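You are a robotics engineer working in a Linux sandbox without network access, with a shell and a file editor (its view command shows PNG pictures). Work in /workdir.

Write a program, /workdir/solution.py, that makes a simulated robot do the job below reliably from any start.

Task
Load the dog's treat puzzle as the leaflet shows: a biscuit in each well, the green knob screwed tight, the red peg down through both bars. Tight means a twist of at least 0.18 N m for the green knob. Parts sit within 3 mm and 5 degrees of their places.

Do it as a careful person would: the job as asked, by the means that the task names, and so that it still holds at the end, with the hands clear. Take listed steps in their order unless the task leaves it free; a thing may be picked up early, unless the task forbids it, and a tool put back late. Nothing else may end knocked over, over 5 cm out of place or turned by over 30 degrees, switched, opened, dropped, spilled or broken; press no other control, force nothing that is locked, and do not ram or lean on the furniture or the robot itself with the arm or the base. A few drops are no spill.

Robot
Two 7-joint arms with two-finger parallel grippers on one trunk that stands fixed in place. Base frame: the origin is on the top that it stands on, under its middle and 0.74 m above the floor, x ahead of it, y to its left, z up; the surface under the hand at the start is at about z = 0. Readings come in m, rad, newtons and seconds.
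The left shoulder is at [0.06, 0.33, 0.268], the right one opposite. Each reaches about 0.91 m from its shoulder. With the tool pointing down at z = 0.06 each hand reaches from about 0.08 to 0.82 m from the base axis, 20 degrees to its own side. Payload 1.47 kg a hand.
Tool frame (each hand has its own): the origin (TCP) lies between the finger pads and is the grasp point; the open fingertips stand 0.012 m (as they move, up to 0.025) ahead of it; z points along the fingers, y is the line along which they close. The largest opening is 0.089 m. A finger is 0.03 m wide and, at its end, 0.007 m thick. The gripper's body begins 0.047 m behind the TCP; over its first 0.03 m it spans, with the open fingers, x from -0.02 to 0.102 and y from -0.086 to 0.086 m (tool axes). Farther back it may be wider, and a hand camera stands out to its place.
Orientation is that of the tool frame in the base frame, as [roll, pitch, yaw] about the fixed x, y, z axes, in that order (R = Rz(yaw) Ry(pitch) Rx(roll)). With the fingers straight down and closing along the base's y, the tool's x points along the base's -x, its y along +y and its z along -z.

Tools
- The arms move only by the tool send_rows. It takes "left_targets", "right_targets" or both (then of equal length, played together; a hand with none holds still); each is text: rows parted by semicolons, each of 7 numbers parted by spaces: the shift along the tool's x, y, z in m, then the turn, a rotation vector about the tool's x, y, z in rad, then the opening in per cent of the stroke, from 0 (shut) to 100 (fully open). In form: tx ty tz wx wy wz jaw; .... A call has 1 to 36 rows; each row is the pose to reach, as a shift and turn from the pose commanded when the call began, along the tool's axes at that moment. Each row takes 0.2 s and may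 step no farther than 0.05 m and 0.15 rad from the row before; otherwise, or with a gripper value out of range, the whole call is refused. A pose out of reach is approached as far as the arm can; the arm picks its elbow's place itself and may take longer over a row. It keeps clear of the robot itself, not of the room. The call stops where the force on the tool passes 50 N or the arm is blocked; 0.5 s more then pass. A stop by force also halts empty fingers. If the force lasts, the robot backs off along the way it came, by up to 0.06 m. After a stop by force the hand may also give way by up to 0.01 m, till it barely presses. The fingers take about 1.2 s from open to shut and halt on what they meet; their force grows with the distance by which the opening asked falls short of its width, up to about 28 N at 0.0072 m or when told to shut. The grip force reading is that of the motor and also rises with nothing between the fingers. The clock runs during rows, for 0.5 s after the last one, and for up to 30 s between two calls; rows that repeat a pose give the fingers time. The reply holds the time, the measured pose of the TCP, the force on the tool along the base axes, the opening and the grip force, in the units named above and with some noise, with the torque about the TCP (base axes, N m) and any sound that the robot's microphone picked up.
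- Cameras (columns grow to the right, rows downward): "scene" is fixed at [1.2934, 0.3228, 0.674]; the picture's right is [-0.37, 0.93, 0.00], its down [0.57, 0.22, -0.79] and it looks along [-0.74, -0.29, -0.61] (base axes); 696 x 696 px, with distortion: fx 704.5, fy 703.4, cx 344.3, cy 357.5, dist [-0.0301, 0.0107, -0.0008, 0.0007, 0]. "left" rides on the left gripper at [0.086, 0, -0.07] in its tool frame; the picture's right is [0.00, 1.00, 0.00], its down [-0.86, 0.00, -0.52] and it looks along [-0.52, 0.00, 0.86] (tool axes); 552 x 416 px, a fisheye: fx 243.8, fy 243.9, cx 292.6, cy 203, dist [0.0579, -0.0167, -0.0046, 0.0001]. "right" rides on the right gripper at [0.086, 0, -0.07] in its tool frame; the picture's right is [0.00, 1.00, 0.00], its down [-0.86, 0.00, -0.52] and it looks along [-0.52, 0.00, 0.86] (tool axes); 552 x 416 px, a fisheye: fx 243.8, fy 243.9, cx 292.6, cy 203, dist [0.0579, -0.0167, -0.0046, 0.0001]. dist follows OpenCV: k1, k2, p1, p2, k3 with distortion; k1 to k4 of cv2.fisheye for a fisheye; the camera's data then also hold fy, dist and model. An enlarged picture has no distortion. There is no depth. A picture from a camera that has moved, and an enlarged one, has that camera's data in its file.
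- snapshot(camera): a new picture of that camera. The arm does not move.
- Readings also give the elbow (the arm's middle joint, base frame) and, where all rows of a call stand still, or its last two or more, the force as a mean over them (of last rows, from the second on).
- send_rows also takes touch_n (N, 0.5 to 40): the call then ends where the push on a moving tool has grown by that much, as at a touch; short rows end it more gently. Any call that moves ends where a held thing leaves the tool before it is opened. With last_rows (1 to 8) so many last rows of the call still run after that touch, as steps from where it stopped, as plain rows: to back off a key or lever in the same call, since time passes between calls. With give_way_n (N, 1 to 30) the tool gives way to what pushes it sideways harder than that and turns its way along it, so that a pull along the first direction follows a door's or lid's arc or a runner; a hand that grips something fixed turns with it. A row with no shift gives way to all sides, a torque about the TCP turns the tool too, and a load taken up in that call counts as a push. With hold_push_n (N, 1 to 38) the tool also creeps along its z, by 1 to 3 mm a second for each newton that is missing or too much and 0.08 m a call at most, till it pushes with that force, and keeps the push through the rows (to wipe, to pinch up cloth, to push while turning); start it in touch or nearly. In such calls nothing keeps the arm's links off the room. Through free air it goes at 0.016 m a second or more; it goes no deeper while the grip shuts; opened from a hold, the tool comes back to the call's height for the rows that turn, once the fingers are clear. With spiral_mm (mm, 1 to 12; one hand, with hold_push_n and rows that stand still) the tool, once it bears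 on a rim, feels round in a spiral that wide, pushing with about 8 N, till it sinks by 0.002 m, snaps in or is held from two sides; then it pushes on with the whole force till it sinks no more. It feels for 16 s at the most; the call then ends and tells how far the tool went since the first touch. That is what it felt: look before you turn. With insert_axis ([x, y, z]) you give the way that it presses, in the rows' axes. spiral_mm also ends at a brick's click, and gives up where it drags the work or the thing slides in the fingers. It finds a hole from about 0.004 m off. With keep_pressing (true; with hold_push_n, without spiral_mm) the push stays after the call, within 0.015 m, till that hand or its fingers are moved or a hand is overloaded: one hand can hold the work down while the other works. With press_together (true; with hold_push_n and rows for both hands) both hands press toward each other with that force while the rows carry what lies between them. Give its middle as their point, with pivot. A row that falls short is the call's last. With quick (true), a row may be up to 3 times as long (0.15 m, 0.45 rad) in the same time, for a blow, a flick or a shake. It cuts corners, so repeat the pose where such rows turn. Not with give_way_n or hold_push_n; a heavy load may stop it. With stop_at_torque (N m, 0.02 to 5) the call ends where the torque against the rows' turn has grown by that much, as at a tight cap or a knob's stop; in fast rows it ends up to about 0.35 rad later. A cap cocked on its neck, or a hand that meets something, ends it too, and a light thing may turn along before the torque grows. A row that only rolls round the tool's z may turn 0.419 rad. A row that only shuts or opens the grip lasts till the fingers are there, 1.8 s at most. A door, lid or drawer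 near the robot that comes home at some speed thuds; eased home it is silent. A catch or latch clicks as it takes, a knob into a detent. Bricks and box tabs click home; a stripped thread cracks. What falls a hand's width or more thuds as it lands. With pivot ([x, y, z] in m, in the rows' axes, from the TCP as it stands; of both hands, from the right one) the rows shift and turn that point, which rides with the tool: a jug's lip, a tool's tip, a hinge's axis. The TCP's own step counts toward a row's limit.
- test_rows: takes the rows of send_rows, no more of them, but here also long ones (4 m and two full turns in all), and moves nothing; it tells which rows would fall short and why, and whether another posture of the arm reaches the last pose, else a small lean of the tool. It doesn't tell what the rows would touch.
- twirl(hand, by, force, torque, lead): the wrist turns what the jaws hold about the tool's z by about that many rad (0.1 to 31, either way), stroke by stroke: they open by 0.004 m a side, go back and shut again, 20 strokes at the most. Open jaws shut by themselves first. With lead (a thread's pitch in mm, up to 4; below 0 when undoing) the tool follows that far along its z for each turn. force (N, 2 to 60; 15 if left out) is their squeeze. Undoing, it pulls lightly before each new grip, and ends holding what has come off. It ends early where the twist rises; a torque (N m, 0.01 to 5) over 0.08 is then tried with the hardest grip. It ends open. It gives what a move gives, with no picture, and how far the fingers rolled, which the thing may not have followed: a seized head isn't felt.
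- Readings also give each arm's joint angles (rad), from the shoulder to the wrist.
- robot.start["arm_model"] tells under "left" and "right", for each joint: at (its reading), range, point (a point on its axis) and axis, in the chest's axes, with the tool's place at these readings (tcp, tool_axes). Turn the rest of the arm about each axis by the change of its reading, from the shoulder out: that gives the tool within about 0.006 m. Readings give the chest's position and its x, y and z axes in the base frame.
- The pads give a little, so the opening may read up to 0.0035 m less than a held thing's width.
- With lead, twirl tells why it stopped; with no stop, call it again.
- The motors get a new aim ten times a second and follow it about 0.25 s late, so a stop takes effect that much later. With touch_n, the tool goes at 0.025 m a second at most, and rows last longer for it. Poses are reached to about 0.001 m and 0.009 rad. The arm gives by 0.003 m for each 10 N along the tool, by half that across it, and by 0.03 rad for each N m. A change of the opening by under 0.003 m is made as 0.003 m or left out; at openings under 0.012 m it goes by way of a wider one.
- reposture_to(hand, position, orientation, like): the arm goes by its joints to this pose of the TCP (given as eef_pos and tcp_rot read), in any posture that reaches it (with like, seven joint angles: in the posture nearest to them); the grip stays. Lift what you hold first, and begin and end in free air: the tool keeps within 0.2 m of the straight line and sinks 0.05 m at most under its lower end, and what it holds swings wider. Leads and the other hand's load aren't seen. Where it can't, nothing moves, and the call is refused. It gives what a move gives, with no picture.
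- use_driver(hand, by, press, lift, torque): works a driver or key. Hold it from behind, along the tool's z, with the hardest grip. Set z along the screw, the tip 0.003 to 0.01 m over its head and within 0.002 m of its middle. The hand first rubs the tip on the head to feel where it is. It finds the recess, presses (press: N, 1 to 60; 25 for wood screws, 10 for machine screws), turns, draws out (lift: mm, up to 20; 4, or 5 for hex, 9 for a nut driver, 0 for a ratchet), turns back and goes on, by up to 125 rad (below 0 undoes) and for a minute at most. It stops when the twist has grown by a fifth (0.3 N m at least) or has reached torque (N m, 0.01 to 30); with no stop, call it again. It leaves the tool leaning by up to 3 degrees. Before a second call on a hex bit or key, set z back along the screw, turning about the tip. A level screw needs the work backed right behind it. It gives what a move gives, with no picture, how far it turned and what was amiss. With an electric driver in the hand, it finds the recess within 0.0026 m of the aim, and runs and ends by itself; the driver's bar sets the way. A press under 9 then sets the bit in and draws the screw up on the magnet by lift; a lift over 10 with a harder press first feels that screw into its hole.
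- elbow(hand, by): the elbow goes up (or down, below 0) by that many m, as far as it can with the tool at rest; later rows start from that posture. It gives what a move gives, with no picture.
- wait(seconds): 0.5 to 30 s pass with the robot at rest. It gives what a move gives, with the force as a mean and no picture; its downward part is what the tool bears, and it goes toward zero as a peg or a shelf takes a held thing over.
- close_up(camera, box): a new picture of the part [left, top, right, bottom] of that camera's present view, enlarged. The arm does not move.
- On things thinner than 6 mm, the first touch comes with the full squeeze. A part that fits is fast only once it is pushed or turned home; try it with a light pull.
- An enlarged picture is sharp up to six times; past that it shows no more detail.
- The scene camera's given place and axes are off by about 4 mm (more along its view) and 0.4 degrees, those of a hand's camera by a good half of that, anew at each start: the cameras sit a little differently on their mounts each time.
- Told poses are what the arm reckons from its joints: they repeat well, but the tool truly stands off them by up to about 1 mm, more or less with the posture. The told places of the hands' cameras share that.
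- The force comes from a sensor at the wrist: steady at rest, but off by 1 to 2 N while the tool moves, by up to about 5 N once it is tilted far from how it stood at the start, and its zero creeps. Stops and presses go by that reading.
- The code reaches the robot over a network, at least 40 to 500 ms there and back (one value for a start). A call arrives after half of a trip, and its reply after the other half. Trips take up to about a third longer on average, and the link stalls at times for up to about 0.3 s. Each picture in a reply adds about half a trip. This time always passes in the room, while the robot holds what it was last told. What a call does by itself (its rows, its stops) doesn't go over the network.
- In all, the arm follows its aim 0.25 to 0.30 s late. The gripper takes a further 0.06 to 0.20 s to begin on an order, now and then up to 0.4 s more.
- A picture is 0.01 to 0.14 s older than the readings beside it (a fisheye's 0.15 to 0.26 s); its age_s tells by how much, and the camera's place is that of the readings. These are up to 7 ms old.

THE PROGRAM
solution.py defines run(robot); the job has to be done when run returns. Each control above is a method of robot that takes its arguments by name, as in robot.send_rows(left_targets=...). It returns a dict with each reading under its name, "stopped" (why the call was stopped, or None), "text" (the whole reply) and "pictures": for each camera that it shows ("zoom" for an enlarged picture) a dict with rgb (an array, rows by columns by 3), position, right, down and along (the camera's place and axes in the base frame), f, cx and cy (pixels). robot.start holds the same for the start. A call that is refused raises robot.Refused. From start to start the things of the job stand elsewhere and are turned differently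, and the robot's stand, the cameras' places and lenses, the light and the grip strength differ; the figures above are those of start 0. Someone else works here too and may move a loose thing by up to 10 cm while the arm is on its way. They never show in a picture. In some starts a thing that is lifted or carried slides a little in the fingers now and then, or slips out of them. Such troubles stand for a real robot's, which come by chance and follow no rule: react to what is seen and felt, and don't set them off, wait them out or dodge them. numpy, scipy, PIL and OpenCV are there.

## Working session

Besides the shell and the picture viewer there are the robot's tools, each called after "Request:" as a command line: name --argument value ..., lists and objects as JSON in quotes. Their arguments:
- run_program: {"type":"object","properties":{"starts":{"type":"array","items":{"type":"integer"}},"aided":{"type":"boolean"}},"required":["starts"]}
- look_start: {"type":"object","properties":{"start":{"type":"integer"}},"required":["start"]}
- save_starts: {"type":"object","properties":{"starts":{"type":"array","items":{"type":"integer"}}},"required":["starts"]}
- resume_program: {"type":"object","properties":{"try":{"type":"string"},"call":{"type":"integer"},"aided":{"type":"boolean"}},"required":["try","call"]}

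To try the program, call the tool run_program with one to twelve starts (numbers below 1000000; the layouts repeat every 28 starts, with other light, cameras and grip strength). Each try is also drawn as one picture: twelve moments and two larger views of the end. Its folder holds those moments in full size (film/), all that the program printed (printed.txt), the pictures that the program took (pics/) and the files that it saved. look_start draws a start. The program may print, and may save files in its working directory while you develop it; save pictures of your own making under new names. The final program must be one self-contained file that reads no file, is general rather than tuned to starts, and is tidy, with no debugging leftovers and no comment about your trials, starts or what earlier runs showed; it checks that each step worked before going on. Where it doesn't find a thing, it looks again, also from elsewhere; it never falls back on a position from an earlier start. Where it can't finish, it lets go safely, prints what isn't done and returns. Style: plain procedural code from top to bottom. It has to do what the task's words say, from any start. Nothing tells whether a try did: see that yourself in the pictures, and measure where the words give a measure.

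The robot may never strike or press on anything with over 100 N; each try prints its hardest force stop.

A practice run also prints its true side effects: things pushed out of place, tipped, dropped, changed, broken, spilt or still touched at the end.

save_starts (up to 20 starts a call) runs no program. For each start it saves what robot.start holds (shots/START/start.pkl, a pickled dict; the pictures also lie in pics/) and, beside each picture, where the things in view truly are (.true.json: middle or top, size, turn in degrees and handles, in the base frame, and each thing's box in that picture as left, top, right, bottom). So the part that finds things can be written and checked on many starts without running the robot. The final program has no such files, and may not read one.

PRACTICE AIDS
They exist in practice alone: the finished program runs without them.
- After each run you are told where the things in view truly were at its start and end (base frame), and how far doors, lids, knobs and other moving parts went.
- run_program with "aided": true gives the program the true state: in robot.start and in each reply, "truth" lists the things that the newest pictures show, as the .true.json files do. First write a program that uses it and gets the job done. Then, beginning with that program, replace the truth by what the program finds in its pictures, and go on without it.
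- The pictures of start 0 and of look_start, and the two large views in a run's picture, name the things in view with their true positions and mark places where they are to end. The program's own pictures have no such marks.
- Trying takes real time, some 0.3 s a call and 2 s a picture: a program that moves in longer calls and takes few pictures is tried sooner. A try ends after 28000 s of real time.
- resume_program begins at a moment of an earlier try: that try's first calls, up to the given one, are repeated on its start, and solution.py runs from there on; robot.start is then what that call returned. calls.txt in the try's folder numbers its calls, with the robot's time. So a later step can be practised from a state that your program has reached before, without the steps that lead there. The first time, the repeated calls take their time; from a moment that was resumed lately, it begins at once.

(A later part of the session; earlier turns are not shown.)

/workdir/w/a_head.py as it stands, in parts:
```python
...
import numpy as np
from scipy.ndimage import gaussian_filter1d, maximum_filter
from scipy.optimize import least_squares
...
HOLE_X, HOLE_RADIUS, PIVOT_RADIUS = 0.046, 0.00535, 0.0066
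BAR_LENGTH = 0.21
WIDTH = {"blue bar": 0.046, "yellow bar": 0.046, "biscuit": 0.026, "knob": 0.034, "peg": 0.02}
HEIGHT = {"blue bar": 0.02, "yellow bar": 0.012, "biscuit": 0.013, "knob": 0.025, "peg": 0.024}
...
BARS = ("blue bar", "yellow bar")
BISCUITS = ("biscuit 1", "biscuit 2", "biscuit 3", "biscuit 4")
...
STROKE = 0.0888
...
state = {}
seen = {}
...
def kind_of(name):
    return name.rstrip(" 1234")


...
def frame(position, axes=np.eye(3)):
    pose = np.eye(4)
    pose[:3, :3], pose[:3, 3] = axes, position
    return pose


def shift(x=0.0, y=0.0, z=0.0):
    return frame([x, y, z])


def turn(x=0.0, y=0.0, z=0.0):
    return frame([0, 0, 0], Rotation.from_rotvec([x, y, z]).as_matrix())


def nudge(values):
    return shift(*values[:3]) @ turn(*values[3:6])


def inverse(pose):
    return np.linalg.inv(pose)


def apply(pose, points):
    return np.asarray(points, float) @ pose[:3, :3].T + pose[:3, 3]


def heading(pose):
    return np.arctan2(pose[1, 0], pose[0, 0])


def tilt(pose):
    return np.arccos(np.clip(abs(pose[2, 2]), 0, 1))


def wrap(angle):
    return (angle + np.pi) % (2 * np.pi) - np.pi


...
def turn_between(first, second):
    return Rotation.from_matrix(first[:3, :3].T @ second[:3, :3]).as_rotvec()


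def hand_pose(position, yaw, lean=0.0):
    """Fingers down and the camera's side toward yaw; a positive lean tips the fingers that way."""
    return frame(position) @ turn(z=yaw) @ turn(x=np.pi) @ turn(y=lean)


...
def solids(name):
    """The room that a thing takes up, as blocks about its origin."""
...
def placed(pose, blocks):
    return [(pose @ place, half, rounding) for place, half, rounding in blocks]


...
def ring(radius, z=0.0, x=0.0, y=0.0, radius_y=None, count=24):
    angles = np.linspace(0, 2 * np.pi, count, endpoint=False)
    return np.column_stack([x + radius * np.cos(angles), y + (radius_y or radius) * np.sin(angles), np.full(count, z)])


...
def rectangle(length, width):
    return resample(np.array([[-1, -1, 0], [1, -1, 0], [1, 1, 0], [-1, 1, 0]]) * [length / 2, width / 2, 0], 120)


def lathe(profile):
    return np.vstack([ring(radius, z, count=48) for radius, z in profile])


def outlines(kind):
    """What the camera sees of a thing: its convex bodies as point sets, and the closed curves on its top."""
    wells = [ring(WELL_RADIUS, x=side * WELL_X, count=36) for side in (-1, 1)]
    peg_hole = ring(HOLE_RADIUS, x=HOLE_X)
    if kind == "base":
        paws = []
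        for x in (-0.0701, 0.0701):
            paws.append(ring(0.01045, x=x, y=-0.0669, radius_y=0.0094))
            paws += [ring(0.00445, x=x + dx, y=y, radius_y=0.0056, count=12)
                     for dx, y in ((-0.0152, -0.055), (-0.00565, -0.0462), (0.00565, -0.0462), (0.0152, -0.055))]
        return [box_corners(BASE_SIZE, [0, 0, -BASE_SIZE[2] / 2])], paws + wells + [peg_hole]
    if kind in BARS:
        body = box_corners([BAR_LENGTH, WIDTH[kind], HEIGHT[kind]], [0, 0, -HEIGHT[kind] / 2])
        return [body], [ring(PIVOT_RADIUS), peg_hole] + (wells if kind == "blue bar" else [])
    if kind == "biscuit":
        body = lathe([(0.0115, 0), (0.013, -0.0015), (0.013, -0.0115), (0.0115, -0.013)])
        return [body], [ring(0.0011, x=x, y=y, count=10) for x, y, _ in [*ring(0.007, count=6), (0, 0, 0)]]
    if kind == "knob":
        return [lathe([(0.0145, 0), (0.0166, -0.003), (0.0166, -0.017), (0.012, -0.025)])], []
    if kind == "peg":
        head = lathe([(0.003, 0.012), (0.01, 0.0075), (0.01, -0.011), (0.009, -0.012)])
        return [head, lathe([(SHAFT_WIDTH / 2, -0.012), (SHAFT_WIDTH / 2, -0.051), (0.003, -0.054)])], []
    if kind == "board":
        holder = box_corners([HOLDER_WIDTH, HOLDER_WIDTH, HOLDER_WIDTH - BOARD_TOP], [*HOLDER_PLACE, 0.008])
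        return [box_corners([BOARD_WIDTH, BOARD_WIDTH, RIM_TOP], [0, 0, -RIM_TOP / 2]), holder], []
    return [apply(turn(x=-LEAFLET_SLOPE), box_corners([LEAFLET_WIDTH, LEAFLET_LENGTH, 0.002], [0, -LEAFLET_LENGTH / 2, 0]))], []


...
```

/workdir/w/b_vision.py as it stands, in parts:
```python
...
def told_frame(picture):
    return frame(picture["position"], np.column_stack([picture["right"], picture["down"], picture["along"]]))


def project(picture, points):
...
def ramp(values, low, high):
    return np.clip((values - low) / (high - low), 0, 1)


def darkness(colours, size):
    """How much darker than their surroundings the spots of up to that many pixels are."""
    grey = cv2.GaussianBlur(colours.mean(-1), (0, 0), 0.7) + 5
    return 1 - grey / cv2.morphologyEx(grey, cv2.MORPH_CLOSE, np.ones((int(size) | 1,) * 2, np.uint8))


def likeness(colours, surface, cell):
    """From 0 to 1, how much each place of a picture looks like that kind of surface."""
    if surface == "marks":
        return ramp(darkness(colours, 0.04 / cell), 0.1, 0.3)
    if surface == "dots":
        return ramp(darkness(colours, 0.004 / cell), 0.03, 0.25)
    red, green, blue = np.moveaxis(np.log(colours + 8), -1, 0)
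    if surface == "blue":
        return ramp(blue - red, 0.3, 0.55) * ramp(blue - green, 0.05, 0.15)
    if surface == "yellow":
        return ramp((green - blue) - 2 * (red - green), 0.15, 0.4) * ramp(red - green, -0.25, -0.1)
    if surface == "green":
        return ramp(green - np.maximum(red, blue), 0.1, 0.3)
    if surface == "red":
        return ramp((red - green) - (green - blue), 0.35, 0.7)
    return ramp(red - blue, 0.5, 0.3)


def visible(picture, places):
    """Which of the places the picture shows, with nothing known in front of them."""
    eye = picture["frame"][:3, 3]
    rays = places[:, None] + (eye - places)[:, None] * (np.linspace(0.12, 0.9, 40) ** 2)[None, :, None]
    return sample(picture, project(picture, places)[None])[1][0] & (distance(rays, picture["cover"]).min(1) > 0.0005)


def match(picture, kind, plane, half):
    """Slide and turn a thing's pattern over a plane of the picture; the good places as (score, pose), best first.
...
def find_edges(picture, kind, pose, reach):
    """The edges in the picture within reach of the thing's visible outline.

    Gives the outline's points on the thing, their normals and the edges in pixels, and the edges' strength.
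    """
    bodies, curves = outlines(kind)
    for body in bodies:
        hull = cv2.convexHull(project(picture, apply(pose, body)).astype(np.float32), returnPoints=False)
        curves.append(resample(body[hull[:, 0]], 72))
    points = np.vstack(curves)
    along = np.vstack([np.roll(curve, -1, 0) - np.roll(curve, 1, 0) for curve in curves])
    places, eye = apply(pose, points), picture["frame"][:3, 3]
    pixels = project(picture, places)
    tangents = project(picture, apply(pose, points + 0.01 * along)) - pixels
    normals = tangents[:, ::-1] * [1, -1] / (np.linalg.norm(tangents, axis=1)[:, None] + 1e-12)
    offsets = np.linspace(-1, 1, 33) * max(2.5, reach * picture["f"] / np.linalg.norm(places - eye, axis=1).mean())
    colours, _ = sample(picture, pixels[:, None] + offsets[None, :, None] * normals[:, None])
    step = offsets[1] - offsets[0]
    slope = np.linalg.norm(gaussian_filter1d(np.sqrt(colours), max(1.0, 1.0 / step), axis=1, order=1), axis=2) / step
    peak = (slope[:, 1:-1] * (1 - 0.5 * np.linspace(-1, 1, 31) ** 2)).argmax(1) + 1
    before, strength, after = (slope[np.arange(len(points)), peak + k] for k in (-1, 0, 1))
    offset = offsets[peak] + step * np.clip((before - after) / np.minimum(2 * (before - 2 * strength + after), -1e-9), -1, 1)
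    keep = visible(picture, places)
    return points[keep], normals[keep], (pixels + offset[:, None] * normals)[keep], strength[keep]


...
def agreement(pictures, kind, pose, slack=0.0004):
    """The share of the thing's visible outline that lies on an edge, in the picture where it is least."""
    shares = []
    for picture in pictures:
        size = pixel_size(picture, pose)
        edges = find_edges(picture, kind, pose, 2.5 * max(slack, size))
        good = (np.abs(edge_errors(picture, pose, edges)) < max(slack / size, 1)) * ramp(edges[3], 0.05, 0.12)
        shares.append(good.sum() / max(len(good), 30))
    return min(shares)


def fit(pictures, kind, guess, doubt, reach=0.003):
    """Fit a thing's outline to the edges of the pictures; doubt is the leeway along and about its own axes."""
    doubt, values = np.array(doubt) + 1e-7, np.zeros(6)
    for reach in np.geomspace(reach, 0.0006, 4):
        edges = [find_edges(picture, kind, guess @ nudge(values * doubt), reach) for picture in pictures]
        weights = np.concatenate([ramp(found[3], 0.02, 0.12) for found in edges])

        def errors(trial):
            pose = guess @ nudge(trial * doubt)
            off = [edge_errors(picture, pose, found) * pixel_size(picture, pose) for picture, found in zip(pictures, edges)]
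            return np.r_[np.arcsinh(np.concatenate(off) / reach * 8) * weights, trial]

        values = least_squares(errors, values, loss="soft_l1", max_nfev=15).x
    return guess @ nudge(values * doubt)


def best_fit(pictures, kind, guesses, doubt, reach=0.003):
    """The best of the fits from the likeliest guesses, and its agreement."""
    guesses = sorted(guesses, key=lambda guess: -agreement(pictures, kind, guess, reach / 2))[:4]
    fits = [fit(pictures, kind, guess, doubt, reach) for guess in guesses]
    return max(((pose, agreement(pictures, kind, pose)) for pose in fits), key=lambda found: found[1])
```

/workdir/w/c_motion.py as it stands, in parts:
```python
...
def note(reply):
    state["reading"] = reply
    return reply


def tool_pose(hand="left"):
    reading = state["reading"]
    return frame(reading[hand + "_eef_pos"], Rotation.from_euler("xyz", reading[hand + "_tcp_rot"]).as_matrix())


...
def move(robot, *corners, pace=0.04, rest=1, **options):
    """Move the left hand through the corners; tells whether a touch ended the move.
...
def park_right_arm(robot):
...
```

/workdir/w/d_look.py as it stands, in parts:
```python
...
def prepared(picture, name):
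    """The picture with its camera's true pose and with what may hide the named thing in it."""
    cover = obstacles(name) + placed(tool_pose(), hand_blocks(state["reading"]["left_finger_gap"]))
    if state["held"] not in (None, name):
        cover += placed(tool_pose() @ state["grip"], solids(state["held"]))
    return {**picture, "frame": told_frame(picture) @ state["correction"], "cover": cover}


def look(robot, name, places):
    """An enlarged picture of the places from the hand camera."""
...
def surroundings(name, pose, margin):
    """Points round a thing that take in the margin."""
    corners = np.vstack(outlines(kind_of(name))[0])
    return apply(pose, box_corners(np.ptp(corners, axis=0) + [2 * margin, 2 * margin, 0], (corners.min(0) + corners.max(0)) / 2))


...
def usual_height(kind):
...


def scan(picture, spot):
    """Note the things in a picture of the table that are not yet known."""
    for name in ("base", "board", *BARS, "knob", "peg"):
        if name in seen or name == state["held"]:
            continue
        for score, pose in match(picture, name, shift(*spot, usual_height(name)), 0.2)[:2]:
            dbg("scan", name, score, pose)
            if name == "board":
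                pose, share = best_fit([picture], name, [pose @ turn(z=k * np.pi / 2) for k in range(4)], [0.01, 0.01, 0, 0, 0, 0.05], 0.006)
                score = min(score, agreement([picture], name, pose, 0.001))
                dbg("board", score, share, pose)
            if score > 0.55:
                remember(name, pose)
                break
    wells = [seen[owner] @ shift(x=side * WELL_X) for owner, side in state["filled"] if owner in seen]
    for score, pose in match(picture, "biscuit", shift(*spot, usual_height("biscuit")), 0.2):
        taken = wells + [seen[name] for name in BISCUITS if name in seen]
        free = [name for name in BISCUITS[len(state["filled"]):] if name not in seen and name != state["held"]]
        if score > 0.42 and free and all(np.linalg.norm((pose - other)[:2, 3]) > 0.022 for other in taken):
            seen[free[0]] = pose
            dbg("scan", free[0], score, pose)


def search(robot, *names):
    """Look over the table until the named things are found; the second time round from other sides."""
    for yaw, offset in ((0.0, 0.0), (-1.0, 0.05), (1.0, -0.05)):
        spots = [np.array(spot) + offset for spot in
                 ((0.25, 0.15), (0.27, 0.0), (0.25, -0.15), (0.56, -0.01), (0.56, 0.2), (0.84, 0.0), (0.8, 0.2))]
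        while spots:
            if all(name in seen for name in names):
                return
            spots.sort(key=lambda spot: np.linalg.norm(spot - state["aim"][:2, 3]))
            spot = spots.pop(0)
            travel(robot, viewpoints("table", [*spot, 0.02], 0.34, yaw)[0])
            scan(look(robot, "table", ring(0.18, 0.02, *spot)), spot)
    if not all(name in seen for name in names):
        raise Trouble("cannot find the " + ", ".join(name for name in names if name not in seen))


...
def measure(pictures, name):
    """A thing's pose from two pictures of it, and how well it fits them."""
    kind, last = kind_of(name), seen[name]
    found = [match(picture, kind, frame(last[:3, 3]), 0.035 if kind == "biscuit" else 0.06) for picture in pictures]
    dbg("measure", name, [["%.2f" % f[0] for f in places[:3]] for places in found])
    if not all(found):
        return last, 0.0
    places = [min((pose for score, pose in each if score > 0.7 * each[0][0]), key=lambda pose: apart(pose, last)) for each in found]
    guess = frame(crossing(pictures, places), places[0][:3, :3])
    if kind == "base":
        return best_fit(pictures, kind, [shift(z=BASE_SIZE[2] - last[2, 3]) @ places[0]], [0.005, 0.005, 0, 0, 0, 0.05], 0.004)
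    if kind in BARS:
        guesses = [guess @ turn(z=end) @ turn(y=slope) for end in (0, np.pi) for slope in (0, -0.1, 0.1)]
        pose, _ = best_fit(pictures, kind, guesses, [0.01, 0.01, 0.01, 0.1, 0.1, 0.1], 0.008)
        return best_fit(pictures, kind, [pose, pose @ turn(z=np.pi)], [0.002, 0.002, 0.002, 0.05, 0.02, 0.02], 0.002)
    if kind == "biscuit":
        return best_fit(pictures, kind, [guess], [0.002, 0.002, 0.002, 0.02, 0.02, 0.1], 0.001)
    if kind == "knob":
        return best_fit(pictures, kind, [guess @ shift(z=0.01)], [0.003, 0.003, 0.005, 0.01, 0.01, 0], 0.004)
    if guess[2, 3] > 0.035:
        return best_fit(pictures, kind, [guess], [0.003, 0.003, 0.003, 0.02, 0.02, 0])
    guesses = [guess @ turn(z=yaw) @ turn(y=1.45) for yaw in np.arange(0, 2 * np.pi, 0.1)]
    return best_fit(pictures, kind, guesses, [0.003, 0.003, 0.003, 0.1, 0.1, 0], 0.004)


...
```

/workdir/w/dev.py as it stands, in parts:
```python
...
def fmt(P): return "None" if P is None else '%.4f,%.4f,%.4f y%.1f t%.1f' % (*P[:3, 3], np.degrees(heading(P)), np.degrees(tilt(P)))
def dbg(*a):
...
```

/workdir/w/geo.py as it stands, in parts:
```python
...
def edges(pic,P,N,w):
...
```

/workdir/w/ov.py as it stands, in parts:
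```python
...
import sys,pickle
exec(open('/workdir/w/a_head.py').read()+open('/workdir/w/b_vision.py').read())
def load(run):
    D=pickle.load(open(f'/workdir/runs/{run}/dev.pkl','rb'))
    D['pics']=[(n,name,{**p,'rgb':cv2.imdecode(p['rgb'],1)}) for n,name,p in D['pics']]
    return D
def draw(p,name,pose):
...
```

View /workdir/w/m.png

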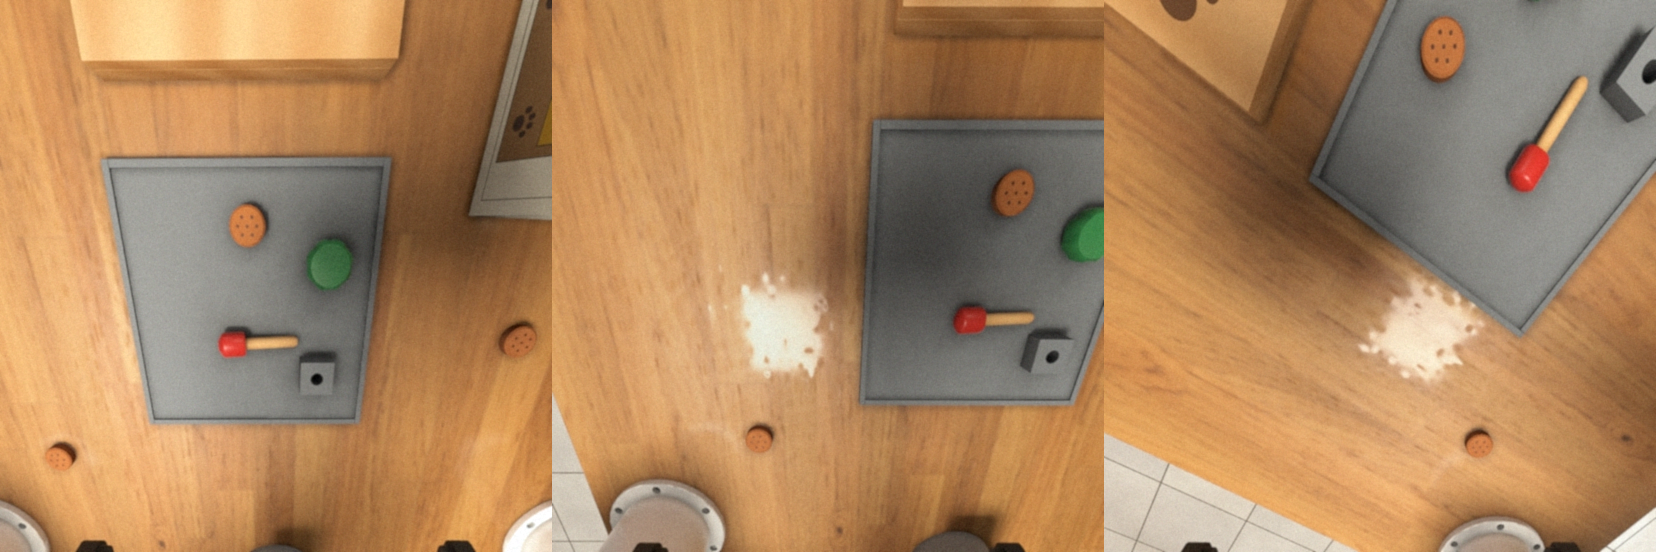

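```bash
cd /workdir && python3 - <<'E'
import json,glob
o=[]
for s in list(range(28))+[43]:
    T={}
    for f in glob.glob(f'/workdir/shots/{s}/pics/*.true.json'):
        for t in json.load(open(f))['things']:
            if t['name'] in('blue bar','yellow bar') and t['tilt']: T[t['name']]=t
    for t in T.values(): print(s,t['name'],t['centre'],t['yaw'],t['tilt'],t['foot_top_z'])
E
cat > w/t4.py <<'E'
exec(open('/workdir/w/ov.py').read().split("if __name__")[0])
def prep(p,cover=[]): p=dict(p); p['frame']=told_frame(p); p['cover']=cover; return p
_pat,_lik=pattern,likeness
def pattern(k): return ([ring(0.0135)],'brown',0.001,0.004,0.01) if k=='blob' else _pat(k)
def likeness(c,s,cell):
    if s!='brown': return _lik(c,s,cell)
    r,g,b=np.moveaxis(np.log(c+8),-1,0)
    return 3*ramp(r-g,0.25,0.85)
sets=[]
for s in (0,2,5,21,22,26,24):
    L=pickle.load(open(f'/workdir/runs/008_start{s}/log.pkl','rb'))
    TR=[t for l in L for t in l['truth'] or [] if 'centre' in t]
    lf=[t for t in TR if t['name']=='treat puzzle leaflet'][0]
    cover=placed(shift(*lf['centre'][:2])@turn(z=np.radians(lf['yaw']-180))@shift(y=.0965),solids('leaflet'))
    sets.append((s,[prep(l['pic'],cover) for l in L if l['tag']=='survey'],TR))
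for r in('011_start26','011_start14'):
    D=load(r); sets.append((r,[p for n,name,p in D['pics'] if name=='table'][:9],[t for c in D['calls'] for t in c[2].get('truth') or [] if 'centre' in t]))
for s,P,TR in sets:
    o=[]
    for p in P:
        e=p['frame'][:3,3]; d=p['frame'][:3,:3]@[0,-0.28,0.96]; c=e+d*(0.016-e[2])/d[2]
        m=match(p,'blob',frame(c),0.2)
        def tag(Q):
            for t in TR:
                if np.linalg.norm(Q[:2,3]-t['centre'][:2])<{'dog biscuit':.01,'red peg':.04,'treat puzzle base':.13}.get(t['name'],0): return {'d':'*','r':'p','t':'b'}[t['name'][0]]
            return ''
        o.append(' '.join('%.2f%s'%(a,tag(Q)) for a,Q in m[:7]))
    print(s,'|'.join(o))
E
python3 w/t4.py
```

```text
0 yellow bar [0.834, -0.063, 0.018] 148.0 3 [0.008, 0.029]
8 yellow bar [0.849, -0.068, 0.018] 148.0 2 [0.008, 0.028]
14 yellow bar [0.814, -0.069, 0.018] 14.0 14 [0.001, 0.035]
17 yellow bar [0.835, -0.064, 0.019] -10.0 2 [0.009, 0.029]
27 yellow bar [0.833, -0.063, 0.018] 156.0 2 [0.008, 0.028]
0 2.47p 0.92* 0.87* 0.71*|2.34p 0.94* 0.88* 0.81* 0.78*|0.31b||
2 0.99* 0.94* 0.56*|2.64p 0.85* 0.76* 0.70|0.89* 0.84*||0.59*
5 0.90* 0.64 0.62|2.52p 0.95* 0.79* 0.76* 0.32|0.42 0.34b||0.69*
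21 2.12p 1.05* 0.71|2.60p 0.95* 0.87 0.87* 0.76*|0.97* 0.96* 0.30b||
22 2.52p 0.97* 0.93* 0.76*|2.45p 0.84* 0.77* 0.72*|0.93* 0.85* 0.40b 0.34b|0.74b 0.68 0.60 0.60 0.41 0.39 0.33b|0.84* 0.35 0.35b
26 1.11* 1.08* 0.33|2.43p 0.99* 0.81* 0.75*|1.02* 0.33 0.32 0.32b||0.38b 0.32
24 1.18* 1.07* 0.83* 0.73*|2.47p 1.05* 0.90* 0.31|1.05* 0.33b 0.33b||0.31b
011_start26 0.93* 0.41b 0.38b 0.35b|1.02*|||0.31|2.24p 0.93* 0.90* 0.61*|2.50p 0.89* 0.82* 0.67*|1.12* 1.09*|0.99* 0.98*
011_start14 1.10* 0.72* 0.38b|1.12* 0.77*|1.14* 0.72*|0.92* 0.31|0.36|2.46p 1.02* 0.34|2.23p 0.96* 0.79* 0.37 0.31|2.56p 1.20* 0.91*|2.55p 1.08* 0.93* 0.34
```

```bash
cd /workdir && python3 - <<'E'
def sub(f,a,b,n=1):
    s=open(f).read(); assert s.count(a)>=1,(f,a); open(f,'w').write(s.replace(a,b))
A,B,Dl='/workdir/w/a_head.py','/workdir/w/b_vision.py','/workdir/w/d_look.py'
sub(A,'''    if kind == "knob":
        return [ring(0.0175)]''','''    if kind == "brown spot":
        return [ring(0.0135)], "brown", 0.001, 0.004, 0.01
    if kind == "knob":
        return [ring(0.0175)]''')
sub(A,'return [body], [ring(PIVOT_RADIUS), peg_hole] + (wells','return [body], [rectangle(BAR_LENGTH, WIDTH[kind])[::2], ring(PIVOT_RADIUS), peg_hole] + (wells')
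sub(B,'colours.mean(-1), (0, 0), 0.7) + 5','colours[..., 0], (0, 0), 0.7) + 5')
sub(B,'0.004 / cell), 0.03, 0.25)','0.004 / cell), 0.03, 0.2)')
sub(B,'''    if surface == "blue":''','''    if surface == "brown":
        return 3 * ramp(red - green, 0.25, 0.85)
    if surface == "blue":''')
sub(B,'''def visible(''','''def grain(rgb):
    """The slope that a picture's colours have where there is no edge."""
    slopes = gaussian_filter(np.sqrt(rgb.astype(np.float32)), (0.7, 1, 0), order=(0, 1, 0))
    return max(np.median(np.linalg.norm(slopes, axis=2)), 0.02)


def visible(''')
sub(A,'import gaussian_filter1d,','import gaussian_filter, gaussian_filter1d,')
sub(B,"(pixels + offset[:, None] * normals)[keep], strength[keep]","(pixels + offset[:, None] * normals)[keep], strength[keep] / picture[\"grain\"]")
sub(B,"ramp(edges[3], 0.05, 0.12)","ramp(edges[3], 2, 4)")
sub(B,"ramp(found[3], 0.02, 0.12)","ramp(found[3], 1.5, 5)")
sub(Dl,'"cover": cover}','"cover": cover, "grain": grain(picture["rgb"])}')
sub(Dl,'def scan(picture, spot):\n    """Note the things in a picture of the table that are not yet known."""\n','def scan(robot, spot):\n    """Note the things round a spot of the table that are not yet known."""\n    picture = look(robot, "table", ring(0.17, 0.02, *spot))\n')
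sub(Dl,'scan(look(robot, "table", ring(0.18, 0.02, *spot)), spot)','scan(robot, spot)')
s=open(Dl).read(); a=s.index('    for score, pose in match(picture, "biscuit", shift(*spot'); b=s.index('def search(')
s=s[:a]+'''    for score, pose in match(picture, "brown spot", shift(*spot, usual_height("biscuit")), 0.2):
        taken = wells + [seen[name] for name in BISCUITS if name in seen]
        free = [name for name in BISCUITS[len(state["filled"]):] if name not in seen and name != state["held"]]
        if 0.45 < score < 1.7 and free and all(np.linalg.norm((pose - other)[:2, 3]) > 0.022 for other in taken):
            dots = match(look(robot, "table", apply(pose, ring(0.035))), "biscuit", pose, 0.01)
            dbg("scan", free[0], score, pose, [d[0] for d in dots])
            if dots and dots[0][0] > 0.4:
                seen[free[0]] = dots[0][1]


'''+s[b:]
s=s.replace('''        guesses = [guess @ turn(z=end) @ turn(y=slope) for end in (0, np.pi) for slope in (0, -0.1, 0.1)]
        pose, _ = best_fit(pictures, kind, guesses, [0.01, 0.01, 0.01, 0.1, 0.1, 0.1], 0.008)
        return best_fit(pictures, kind, [pose, pose @ turn(z=np.pi)], [0.002, 0.002, 0.002, 0.05, 0.02, 0.02], 0.002)
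''','''        pose = fit(pictures, kind, guess @ shift(z=HEIGHT[kind] / 3), [0.01, 0.01, 0.01, 0, 0.1, 0.1], 0.008)
        pose, _ = best_fit(pictures, kind, [pose @ turn(x=roll) for roll in (0, -0.2, 0.2)], [0.003, 0.003, 0.003, 0.02, 0.02, 0.02])
        return best_fit(pictures, kind, [pose, pose @ turn(z=np.pi)], [0.001, 0.001, 0.001, 0.02, 0.01, 0.01], 0.001)
''')
open(Dl,'w').write(s)
sub('/workdir/w/ov.py',"D['pics']=[(n,name,{**p,'rgb':cv2.imdecode(p['rgb'],1)}) for n,name,p in D['pics']]","D['pics']=[(n,name,{**p,'rgb':cv2.imdecode(p['rgb'],1)}) for n,name,p in D['pics']]\n    for _,_,p in D['pics']: p['grain']=grain(p['rgb'])")
sub('/workdir/w/ov.py',"+open('/workdir/w/b_vision.py').read())","+open('/workdir/w/b_vision.py').read()+open('/workdir/w/c_motion.py').read()+open('/workdir/w/d_look.py').read())\nimport time\ndef fmt(P): return '%.4f,%.4f,%.4f y%.1f t%.1f'%(*P[:3,3],np.degrees(heading(P)),np.degrees(tilt(P)))\ndef dbg(*a): pass")
E
cat > w/t3.py <<'E'
exec(open('/workdir/w/ov.py').read().split("if __name__")[0])
D=load('011_start26'); out=[]
for n,name,pose in D['fits']:
    if name=='base': continue
    P=[p for m,_,p in D['pics'] if m in (n,n-2)]; seen[name]=frame(pose[:3,3]); t=time.time()
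    q,sh=measure(P,name)
    print(name,fmt(q),'%.2f'%sh,[round(p['grain'],3) for p in P],[round(match(p,kind_of(name),frame(pose[:3,3]),0.03)[0][0],2) for p in P],'%.1fs'%(time.time()-t), 'flipped %.2f'%agreement(P,kind_of(name),q@turn(z=np.pi)) if name in BARS else '')
    if name in('peg','knob'):
        for p in P:
            u=project(p,apply(q,[0,0,-0.02 if name=='peg' else -0.01])).astype(int); out.append(cv2.resize(draw(p,name,q)[u[1]-130:u[1]+130,u[0]-130:u[0]+130],(415,415),interpolation=cv2.INTER_CUBIC))
cv2.imwrite('/workdir/w/m.png',np.hstack(out)[...,::-1])
E
python3 w/t3.py
```

```text
biscuit 1 0.3682,0.0202,0.0198 y-30.4 t1.3 0.85 [np.float32(0.052), np.float32(0.049)] [np.float64(0.85), np.float64(0.78)] 0.3s 
biscuit 2 0.3145,-0.2087,0.0136 y10.3 t0.4 0.58 [np.float32(0.056), np.float32(0.05)] [np.float64(0.76), np.float64(0.7)] 0.3s 
biscuit 2 0.3143,-0.2089,0.0128 y10.4 t2.6 0.58 [np.float32(0.051), np.float32(0.05)] [np.float64(0.8), np.float64(0.76)] 0.3s 
biscuit 3 0.3082,0.0802,0.0194 y-29.9 t0.9 0.85 [np.float32(0.054), np.float32(0.055)] [np.float64(0.8), np.float64(0.84)] 0.3s 
biscuit 4 0.1518,-0.0879,0.0123 y-21.9 t0.8 0.78 [np.float32(0.057), np.float32(0.054)] [np.float64(0.82), np.float64(0.79)] 0.3s 
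knob 0.3435,-0.0402,0.0292 y-0.3 t0.8 0.64 [np.float32(0.051), np.float32(0.055)] [np.float64(0.72), np.float64(0.94)] 0.2s 
peg 0.2593,-0.0787,0.0173 y-119.8 t81.8 0.77 [np.float32(0.063), np.float32(0.054)] [np.float64(0.87), np.float64(0.9)] 3.2s 
blue bar 0.8200,0.0789,0.0324 y-25.1 t1.3 0.70 [np.float32(0.067), np.float32(0.071)] [np.float64(0.91), np.float64(0.93)] 2.9s flipped 0.66
yellow bar 0.8533,-0.0252,0.0277 y179.9 t0.6 0.96 [np.float32(0.068), np.float32(0.066)] [np.float64(0.91), np.float64(0.9)] 2.3s flipped 0.85
```

View /workdir/w/m.png

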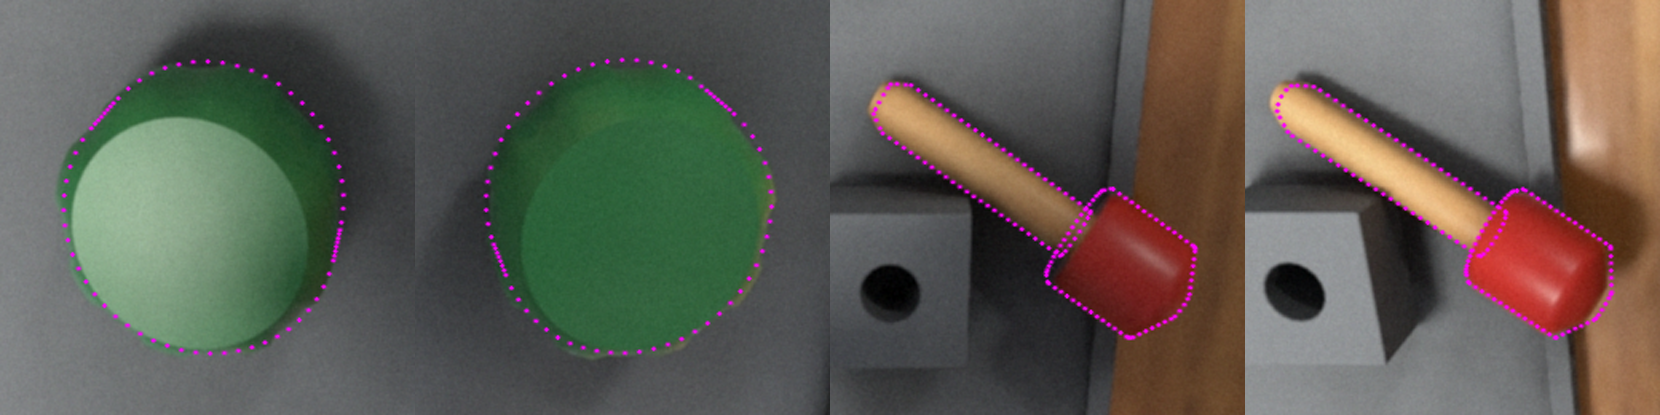

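```bash
cd /workdir && cat > w/t5.py <<'E'
exec(open('/workdir/w/ov.py').read().split("if __name__")[0])
D=load('011_start26'); out=[]
for n,name,pose in D['fits']:
    if name not in BARS: continue
    P=[p for m,_,p in D['pics'] if m in (n,n-2)]; seen[name]=frame(pose[:3,3])
    q,sh=measure(P,name)
    for p in P:
        r=fit([p],name,q,[.003,.003,.005,.05,.03,.02],0.002); print(name,fmt(r),'%.2f'%agreement([p],name,r),'joint %.2f'%agreement([p],name,q),p['position'].round(3))
        if name=='blue bar':
            u=project(p,q[:3,3]).astype(int); out.append(cv2.resize(draw(p,name,q)[max(0,u[1]-210):,u[0]-135:u[0]+135][:420],None,fx=2,fy=2,interpolation=cv2.INTER_CUBIC))
cv2.imwrite('/workdir/w/m.png',np.hstack(out)[...,::-1])
E
python3 w/t5.py; grep -A1 "^\[6[1357]\]" runs/011_start26/log.txt | cut -c1-170 | grep send
```

```text
blue bar 0.8194,0.0779,0.0338 y-25.5 t0.9 0.96 joint 0.70 [0.747 0.021 0.298]
blue bar 0.8197,0.0795,0.0347 y-25.3 t0.5 1.00 joint 0.96 [0.748 0.134 0.298]
yellow bar 0.8544,-0.0256,0.0242 y179.8 t7.4 0.84 joint 0.96 [0.779 0.032 0.297]
yellow bar 0.8538,-0.0250,0.0255 y179.9 t4.9 0.94 joint 0.97 [ 0.779 -0.08   0.298]
[61]    send_rows {} n14 90.2000 [0.7115, 0.0209, 0.1935] [3.138, -0.55, 0.004] F [0.0, -0.1, 0.4] gap 0.0888 0.1000 J7 0.0140  4.6s
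[63]    send_rows {} n4 91.7000 [0.7115, 0.1337, 0.1933] [3.138, -0.55, 0.0] F [0.1, 0.1, 0.5] gap 0.0888 0.1000 J7 -0.2720  1.0s
[65]    send_rows {} n4 95.7000 [0.7432, 0.0312, 0.1929] [3.14, -0.548, 0.0] F [0.4, 0.1, 0.6] gap 0.0888 0.0000 J7 0.0120  2.4s
[67]    send_rows {} n4 97.4000 [0.7432, -0.0803, 0.1932] [3.14, -0.548, -0.002] F [0.0, 0.3, 0.3] gap 0.0888 0.0000 J7 0.3460  1.1s
```

View /workdir/w/m.png

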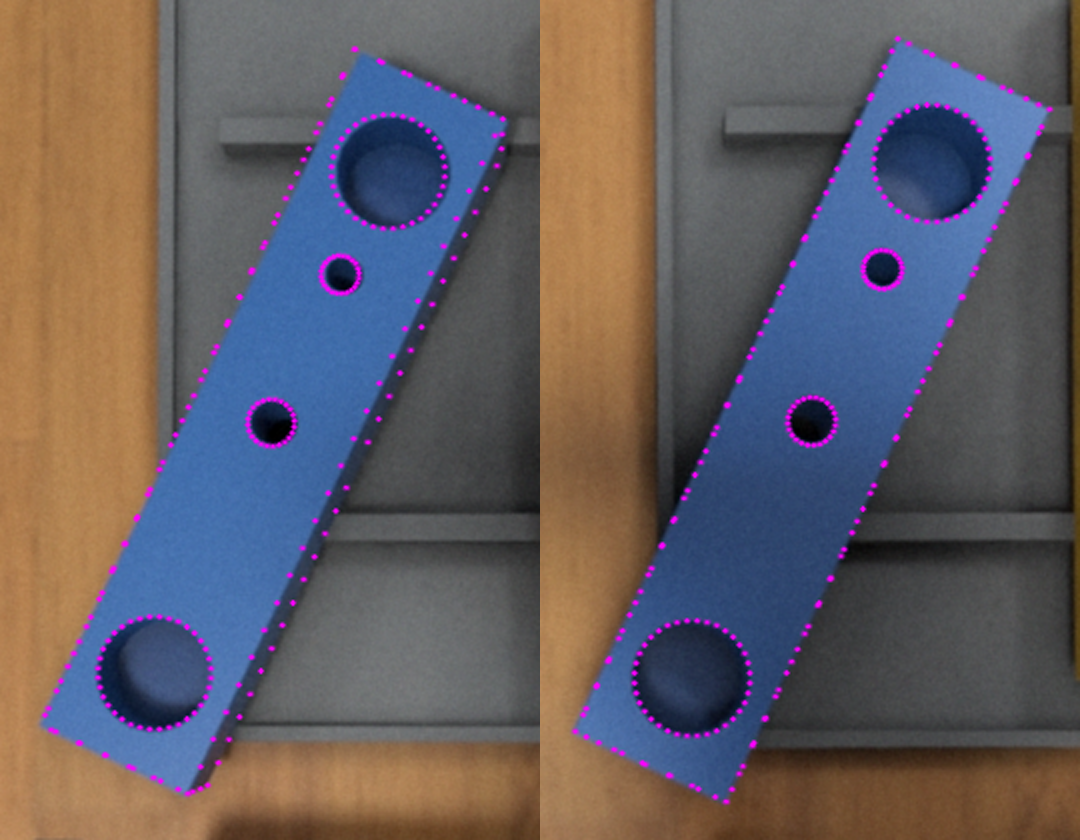

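```bash
cd /workdir && cat > w/x3.py <<'E'
def run(robot):
    note(robot.start)
    lens = robot.start["pictures"]["left"]
    seen.clear()
    state.update(aim=tool_pose(), opening=STROKE, held=None, grip=np.eye(4), filled=[], mounted=[],
                 lens=lens, mount=inverse(tool_pose()) @ told_frame(lens), correction=nudge([-0.0025,0.0022,-0.005,0.0071,0.0047,0.0036]))
    park_right_arm(robot)
    base=shift(0.5675,0.02,0.038)@turn(z=np.pi)
    g=hand_pose([0.56,0.02,0.2],0)
    move(robot, shift(z=0.34 - state["aim"][2, 3]) @ state["aim"], shift(z=0.1)@g, g)
    for d in (shift(y=0.06),shift(y=-0.06),shift(x=0.06),shift(x=-0.06),shift(z=0.06),shift(z=-0.04),turn(z=0.4),turn(z=-0.4),turn(y=0.2),turn(y=-0.2)):
        move(robot,g@d,rest=0); move(robot,g); o=[]
        for k in range(3):
            p=look(robot,"base",surroundings("base",base,0.01))
            P=fit([p],"base",base,[.01,.01,.01,.02,.02,.05],0.005)
            o.append("%.2f %.2f %.2f y%.2f age %s"%(*((P-base)[:3,3]*1000),np.degrees(wrap(heading(P)-np.pi)),p.get("age_s")))
            if k==1: note(robot.wait(seconds=1.0))
        dbg("RES", np.round(np.r_[d[:3,3],turn_between(np.eye(4),d)],2)," | ".join(o))
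E
cat w/a_head.py w/b_vision.py w/c_motion.py w/d_look.py w/x3.py w/dev.py > solution.py
```

```text
(no output)
```

Request:
run_program --starts '[26]' --aided true

```text
start 26: the program ran to its end; ended at 57 s after 63 calls; force stops 0; side effects: none; picture: runs/012_start26/film.png
truly, at the start (base frame, m): treat puzzle base middle [0.57, 0.02, 0.042], turned 180.0 degrees; blue bar middle [0.821, 0.079, 0.024], turned -25.0 degrees; yellow bar middle [0.855, -0.025, 0.02], turned -180.0 degrees; dog biscuit middle [0.317, -0.209, 0.007], turned -80.0 degrees; dog biscuit middle [0.31, 0.08, 0.013], turned -180.0 degrees; dog biscuit middle [0.154, -0.089, 0.007], turned 68.0 degrees; dog biscuit middle [0.37, 0.02, 0.013], turned -180.0 degrees; red peg middle [0.273, -0.06, 0.016], turned -31.0 degrees; green knob middle [0.345, -0.04, 0.019], turned -180.0 degrees; biscuit board middle [0.31, 0.02, 0.014], turned -180.0 degrees; treat puzzle leaflet middle [0.565, -0.259, 0.133], turned 178.0 degrees; coffee maker water tank middle [0.552, -0.49, 0.277], turned 90.0 degrees; capsule coffee maker cord middle [0.44, -0.543, 0.189]; coffee maker power button middle [0.625, -0.52, 0.372], slid to -0.0 (shut 0.0, open 0.003)
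truly, at the end (base frame, m): treat puzzle base middle [0.57, 0.02, 0.042], turned 180.0 degrees; blue bar middle [0.821, 0.079, 0.024], turned -25.0 degrees; yellow bar middle [0.855, -0.025, 0.02], turned -180.0 degrees; dog biscuit middle [0.317, -0.209, 0.007], turned -80.0 degrees; dog biscuit middle [0.31, 0.08, 0.013], turned -180.0 degrees; dog biscuit middle [0.154, -0.089, 0.007], turned 68.0 degrees; dog biscuit middle [0.37, 0.02, 0.013], turned -180.0 degrees; red peg middle [0.273, -0.06, 0.016], turned -31.0 degrees; green knob middle [0.345, -0.04, 0.019], turned -180.0 degrees; treat puzzle leaflet middle [0.565, -0.259, 0.133], turned 178.0 degrees; biscuit board middle [0.31, 0.02, 0.014], turned -180.0 degrees; bar board middle [0.855, 0.02, 0.007], turned -180.0 degrees; capsule coffee maker cord middle [0.44, -0.543, 0.189]
truly, parts that move: coffee maker power button slides from 0 (shut) to 3 (open) mm: -0 at the start, -0 to -0 on the way, -0 at the end
```

```bash
cd /workdir && grep RES runs/012_start26/log.txt
```

```text
[9] RES [0.   0.06 0.   0.   0.   0.  ] 1.34 -0.04 0.70 y0.13 age 0.2 | 0.94 -0.08 0.54 y0.08 age 0.229 | 1.14 -0.07 0.45 y0.14 age 0.202
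[15] RES [ 0.   -0.06  0.    0.    0.    0.  ] 0.40 -0.92 0.25 y0.07 age 0.226 | 0.92 -0.18 0.13 y0.15 age 0.201 | 1.14 -0.05 0.33 y0.14 age 0.197
[21] RES [0.06 0.   0.   0.   0.   0.  ] 0.74 -0.14 0.15 y0.11 age 0.198 | 0.87 0.23 0.12 y0.16 age 0.207 | 1.02 -0.07 0.47 y0.13 age 0.213
[27] RES [-0.06  0.    0.    0.    0.    0.  ] 1.35 0.14 0.68 y0.17 age 0.203 | 1.12 0.04 0.55 y0.17 age 0.202 | 1.26 -0.02 0.59 y0.14 age 0.198
[33] RES [0.   0.   0.06 0.   0.   0.  ] 1.17 -0.05 0.18 y0.15 age 0.212 | 1.29 -0.29 0.59 y0.12 age 0.221 | 1.31 -0.15 0.51 y0.13 age 0.207
[39] RES [ 0.    0.   -0.04  0.    0.    0.  ] 1.21 -0.75 0.37 y0.09 age 0.209 | 1.28 -0.31 0.65 y0.13 age 0.229 | 1.16 -0.28 0.52 y0.11 age 0.225
[45] RES [0.  0.  0.  0.  0.  0.4] 1.11 -0.24 0.30 y0.11 age 0.222 | 1.46 0.03 0.39 y0.13 age 0.197 | 1.24 -0.17 0.21 y0.16 age 0.217
[51] RES [ 0.   0.   0.   0.   0.  -0.4] 1.47 0.04 0.64 y0.25 age 0.224 | 1.20 -0.29 0.40 y0.18 age 0.22 | 1.31 -0.33 0.56 y0.16 age 0.216
[57] RES [0.  0.  0.  0.  0.2 0. ] 1.63 0.51 0.17 y0.21 age 0.216 | 1.15 -0.66 0.52 y0.14 age 0.222 | 1.35 -0.21 0.42 y0.14 age 0.228
[63] RES [ 0.   0.   0.   0.  -0.2  0. ] 1.15 -0.23 0.69 y0.14 age 0.208 | 1.21 -0.04 0.51 y0.14 age 0.228 | 1.15 -0.02 0.36 y0.15 age 0.224
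```

```bash
cd /workdir && cat > w/t6.py <<'E'
exec(open('/workdir/w/ov.py').read().split("if __name__")[0])
def prep(p): p=dict(p); p['frame']=told_frame(p); p['cover']=[]; p['grain']=grain(p['rgb']); return p
_out=outlines
PR={}
def outlines(k):
    if k=='peg':
        tr,cz,neck,sr,tipr,ch,hb=PR['peg']/1000
        return [lathe([(tr,.012),(.01,cz),(.01,neck+hb),(.01-hb,neck)]),lathe([(sr,neck-.001),(sr,-.054+ch),(tipr,-.054)])],[]
    if k=='knob':
        tr,z1,R,z2,br=PR['knob']/1000
        return [lathe([(tr,0),(R,z1),(R,z2),(br,-.025)])],[ring(tr,count=48)]
    return _out(k)
PR['peg']=np.array([3,7.5,-11.,4.5,3,3,1]); PR['knob']=np.array([14.,-3,16.5,-17,12])
def polyd(poly,pts):
    a=poly;b=np.roll(poly,-1,0);d=b-a
    t=np.clip(((pts[:,None]-a)*d).sum(-1)/((d*d).sum(-1)+1e-12),0,1); v=pts[:,None]-(a+t[...,None]*d); n=np.linalg.norm(v,axis=-1); i=n.argmin(1); r=np.arange(len(pts))
    return n[r,i]*np.sign(v[r,i,0]*d[i,1]-v[r,i,1]*d[i,0])
for kind,tag in(('peg','red peg'),('knob','green knob')):
    V=[]
    for s in (0,2,5,21,22,26,24):
        for l in pickle.load(open(f'/workdir/runs/008_start{s}/log.pkl','rb')):
            if l['tag']==tag and not(kind=='peg' and s in(2,21)):
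                p=prep(l['pic']); m=match(p,kind,shift(*l['T'][:2],0.016 if kind=='peg' else 0.022),0.04)[0][1]
                G=[m@turn(z=y)@turn(y=1.45) for y in np.arange(0,6.28,.1)] if kind=='peg' else [m@shift(z=.009)]
                q,sh=best_fit([p],kind,G,[.004,.004,.004,.1,.02,0] if kind=='peg' else [.003,.003,.005,.005,.005,0],0.004); V.append([[p],q])
    D=load('011_start26'); n,_,pose=[f for f in D['fits'] if f[1]==kind][0]; P=[p for m,_,p in D['pics'] if m in (n,n-2)]; seen[kind]=frame(pose[:3,3]); q=measure(P,kind)[0]; V+=[[[p],q] for p in P]
    for it in range(4):
        E=[]
        for v in V:
            v[1]=fit(v[0],kind,v[1],[.004,.004,.004,.05,.02,0] if kind=='peg' else [.003,.003,.005,.005,.005,0],0.001)
            p=v[0][0]; pts,nr,pix,st=find_edges(p,kind,v[1],0.0008); E.append((p,v[1],pix,st,len(pts)))
        def res(x):
            PR[kind]=x[:len(x0)]; o=[]; B,C=outlines(kind)
            for j,(p,q,pix,st,n) in enumerate(E):
                q=q@shift(*x[len(x0)+3*j:len(x0)+3*j+3]/1000); k=0
                for c in C+B:
                    u=project(p,apply(q,c)); cnt=48
                    if not any(c is z for z in C): u=u[cv2.convexHull(u.astype(np.float32),returnPoints=False)[:,0]]; cnt=72
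                    o.append(polyd(u,pix[k:k+cnt])*ramp(st[k:k+cnt],2,6)); k+=cnt
            return np.r_[np.concatenate(o),(x[:len(x0)]-x0)*.3,x[len(x0):]*.1]
        x0=PR[kind].copy(); r=least_squares(res,np.r_[x0,np.zeros(3*len(E))],loss='cauchy',f_scale=1 if kind=='peg' else 2,max_nfev=12,diff_step=None); PR[kind]=r.x[:len(x0)]
    print(kind,PR[kind].round(2),['%.2f'%agreement(v[0],kind,v[1]) for v in V])
E
python3 w/t6.py
```

```text
peg [  4.14   7.47 -10.38   4.58   2.77   3.12   1.51] ['1.00', '0.87', '0.92', '0.87', '0.91', '0.85', '0.93']
knob [ 14.06  -5.78  16.73 -15.07  12.  ] ['0.74', '0.76', '0.79', '0.66', '0.72', '0.69', '0.80', '0.84', '0.73']
```

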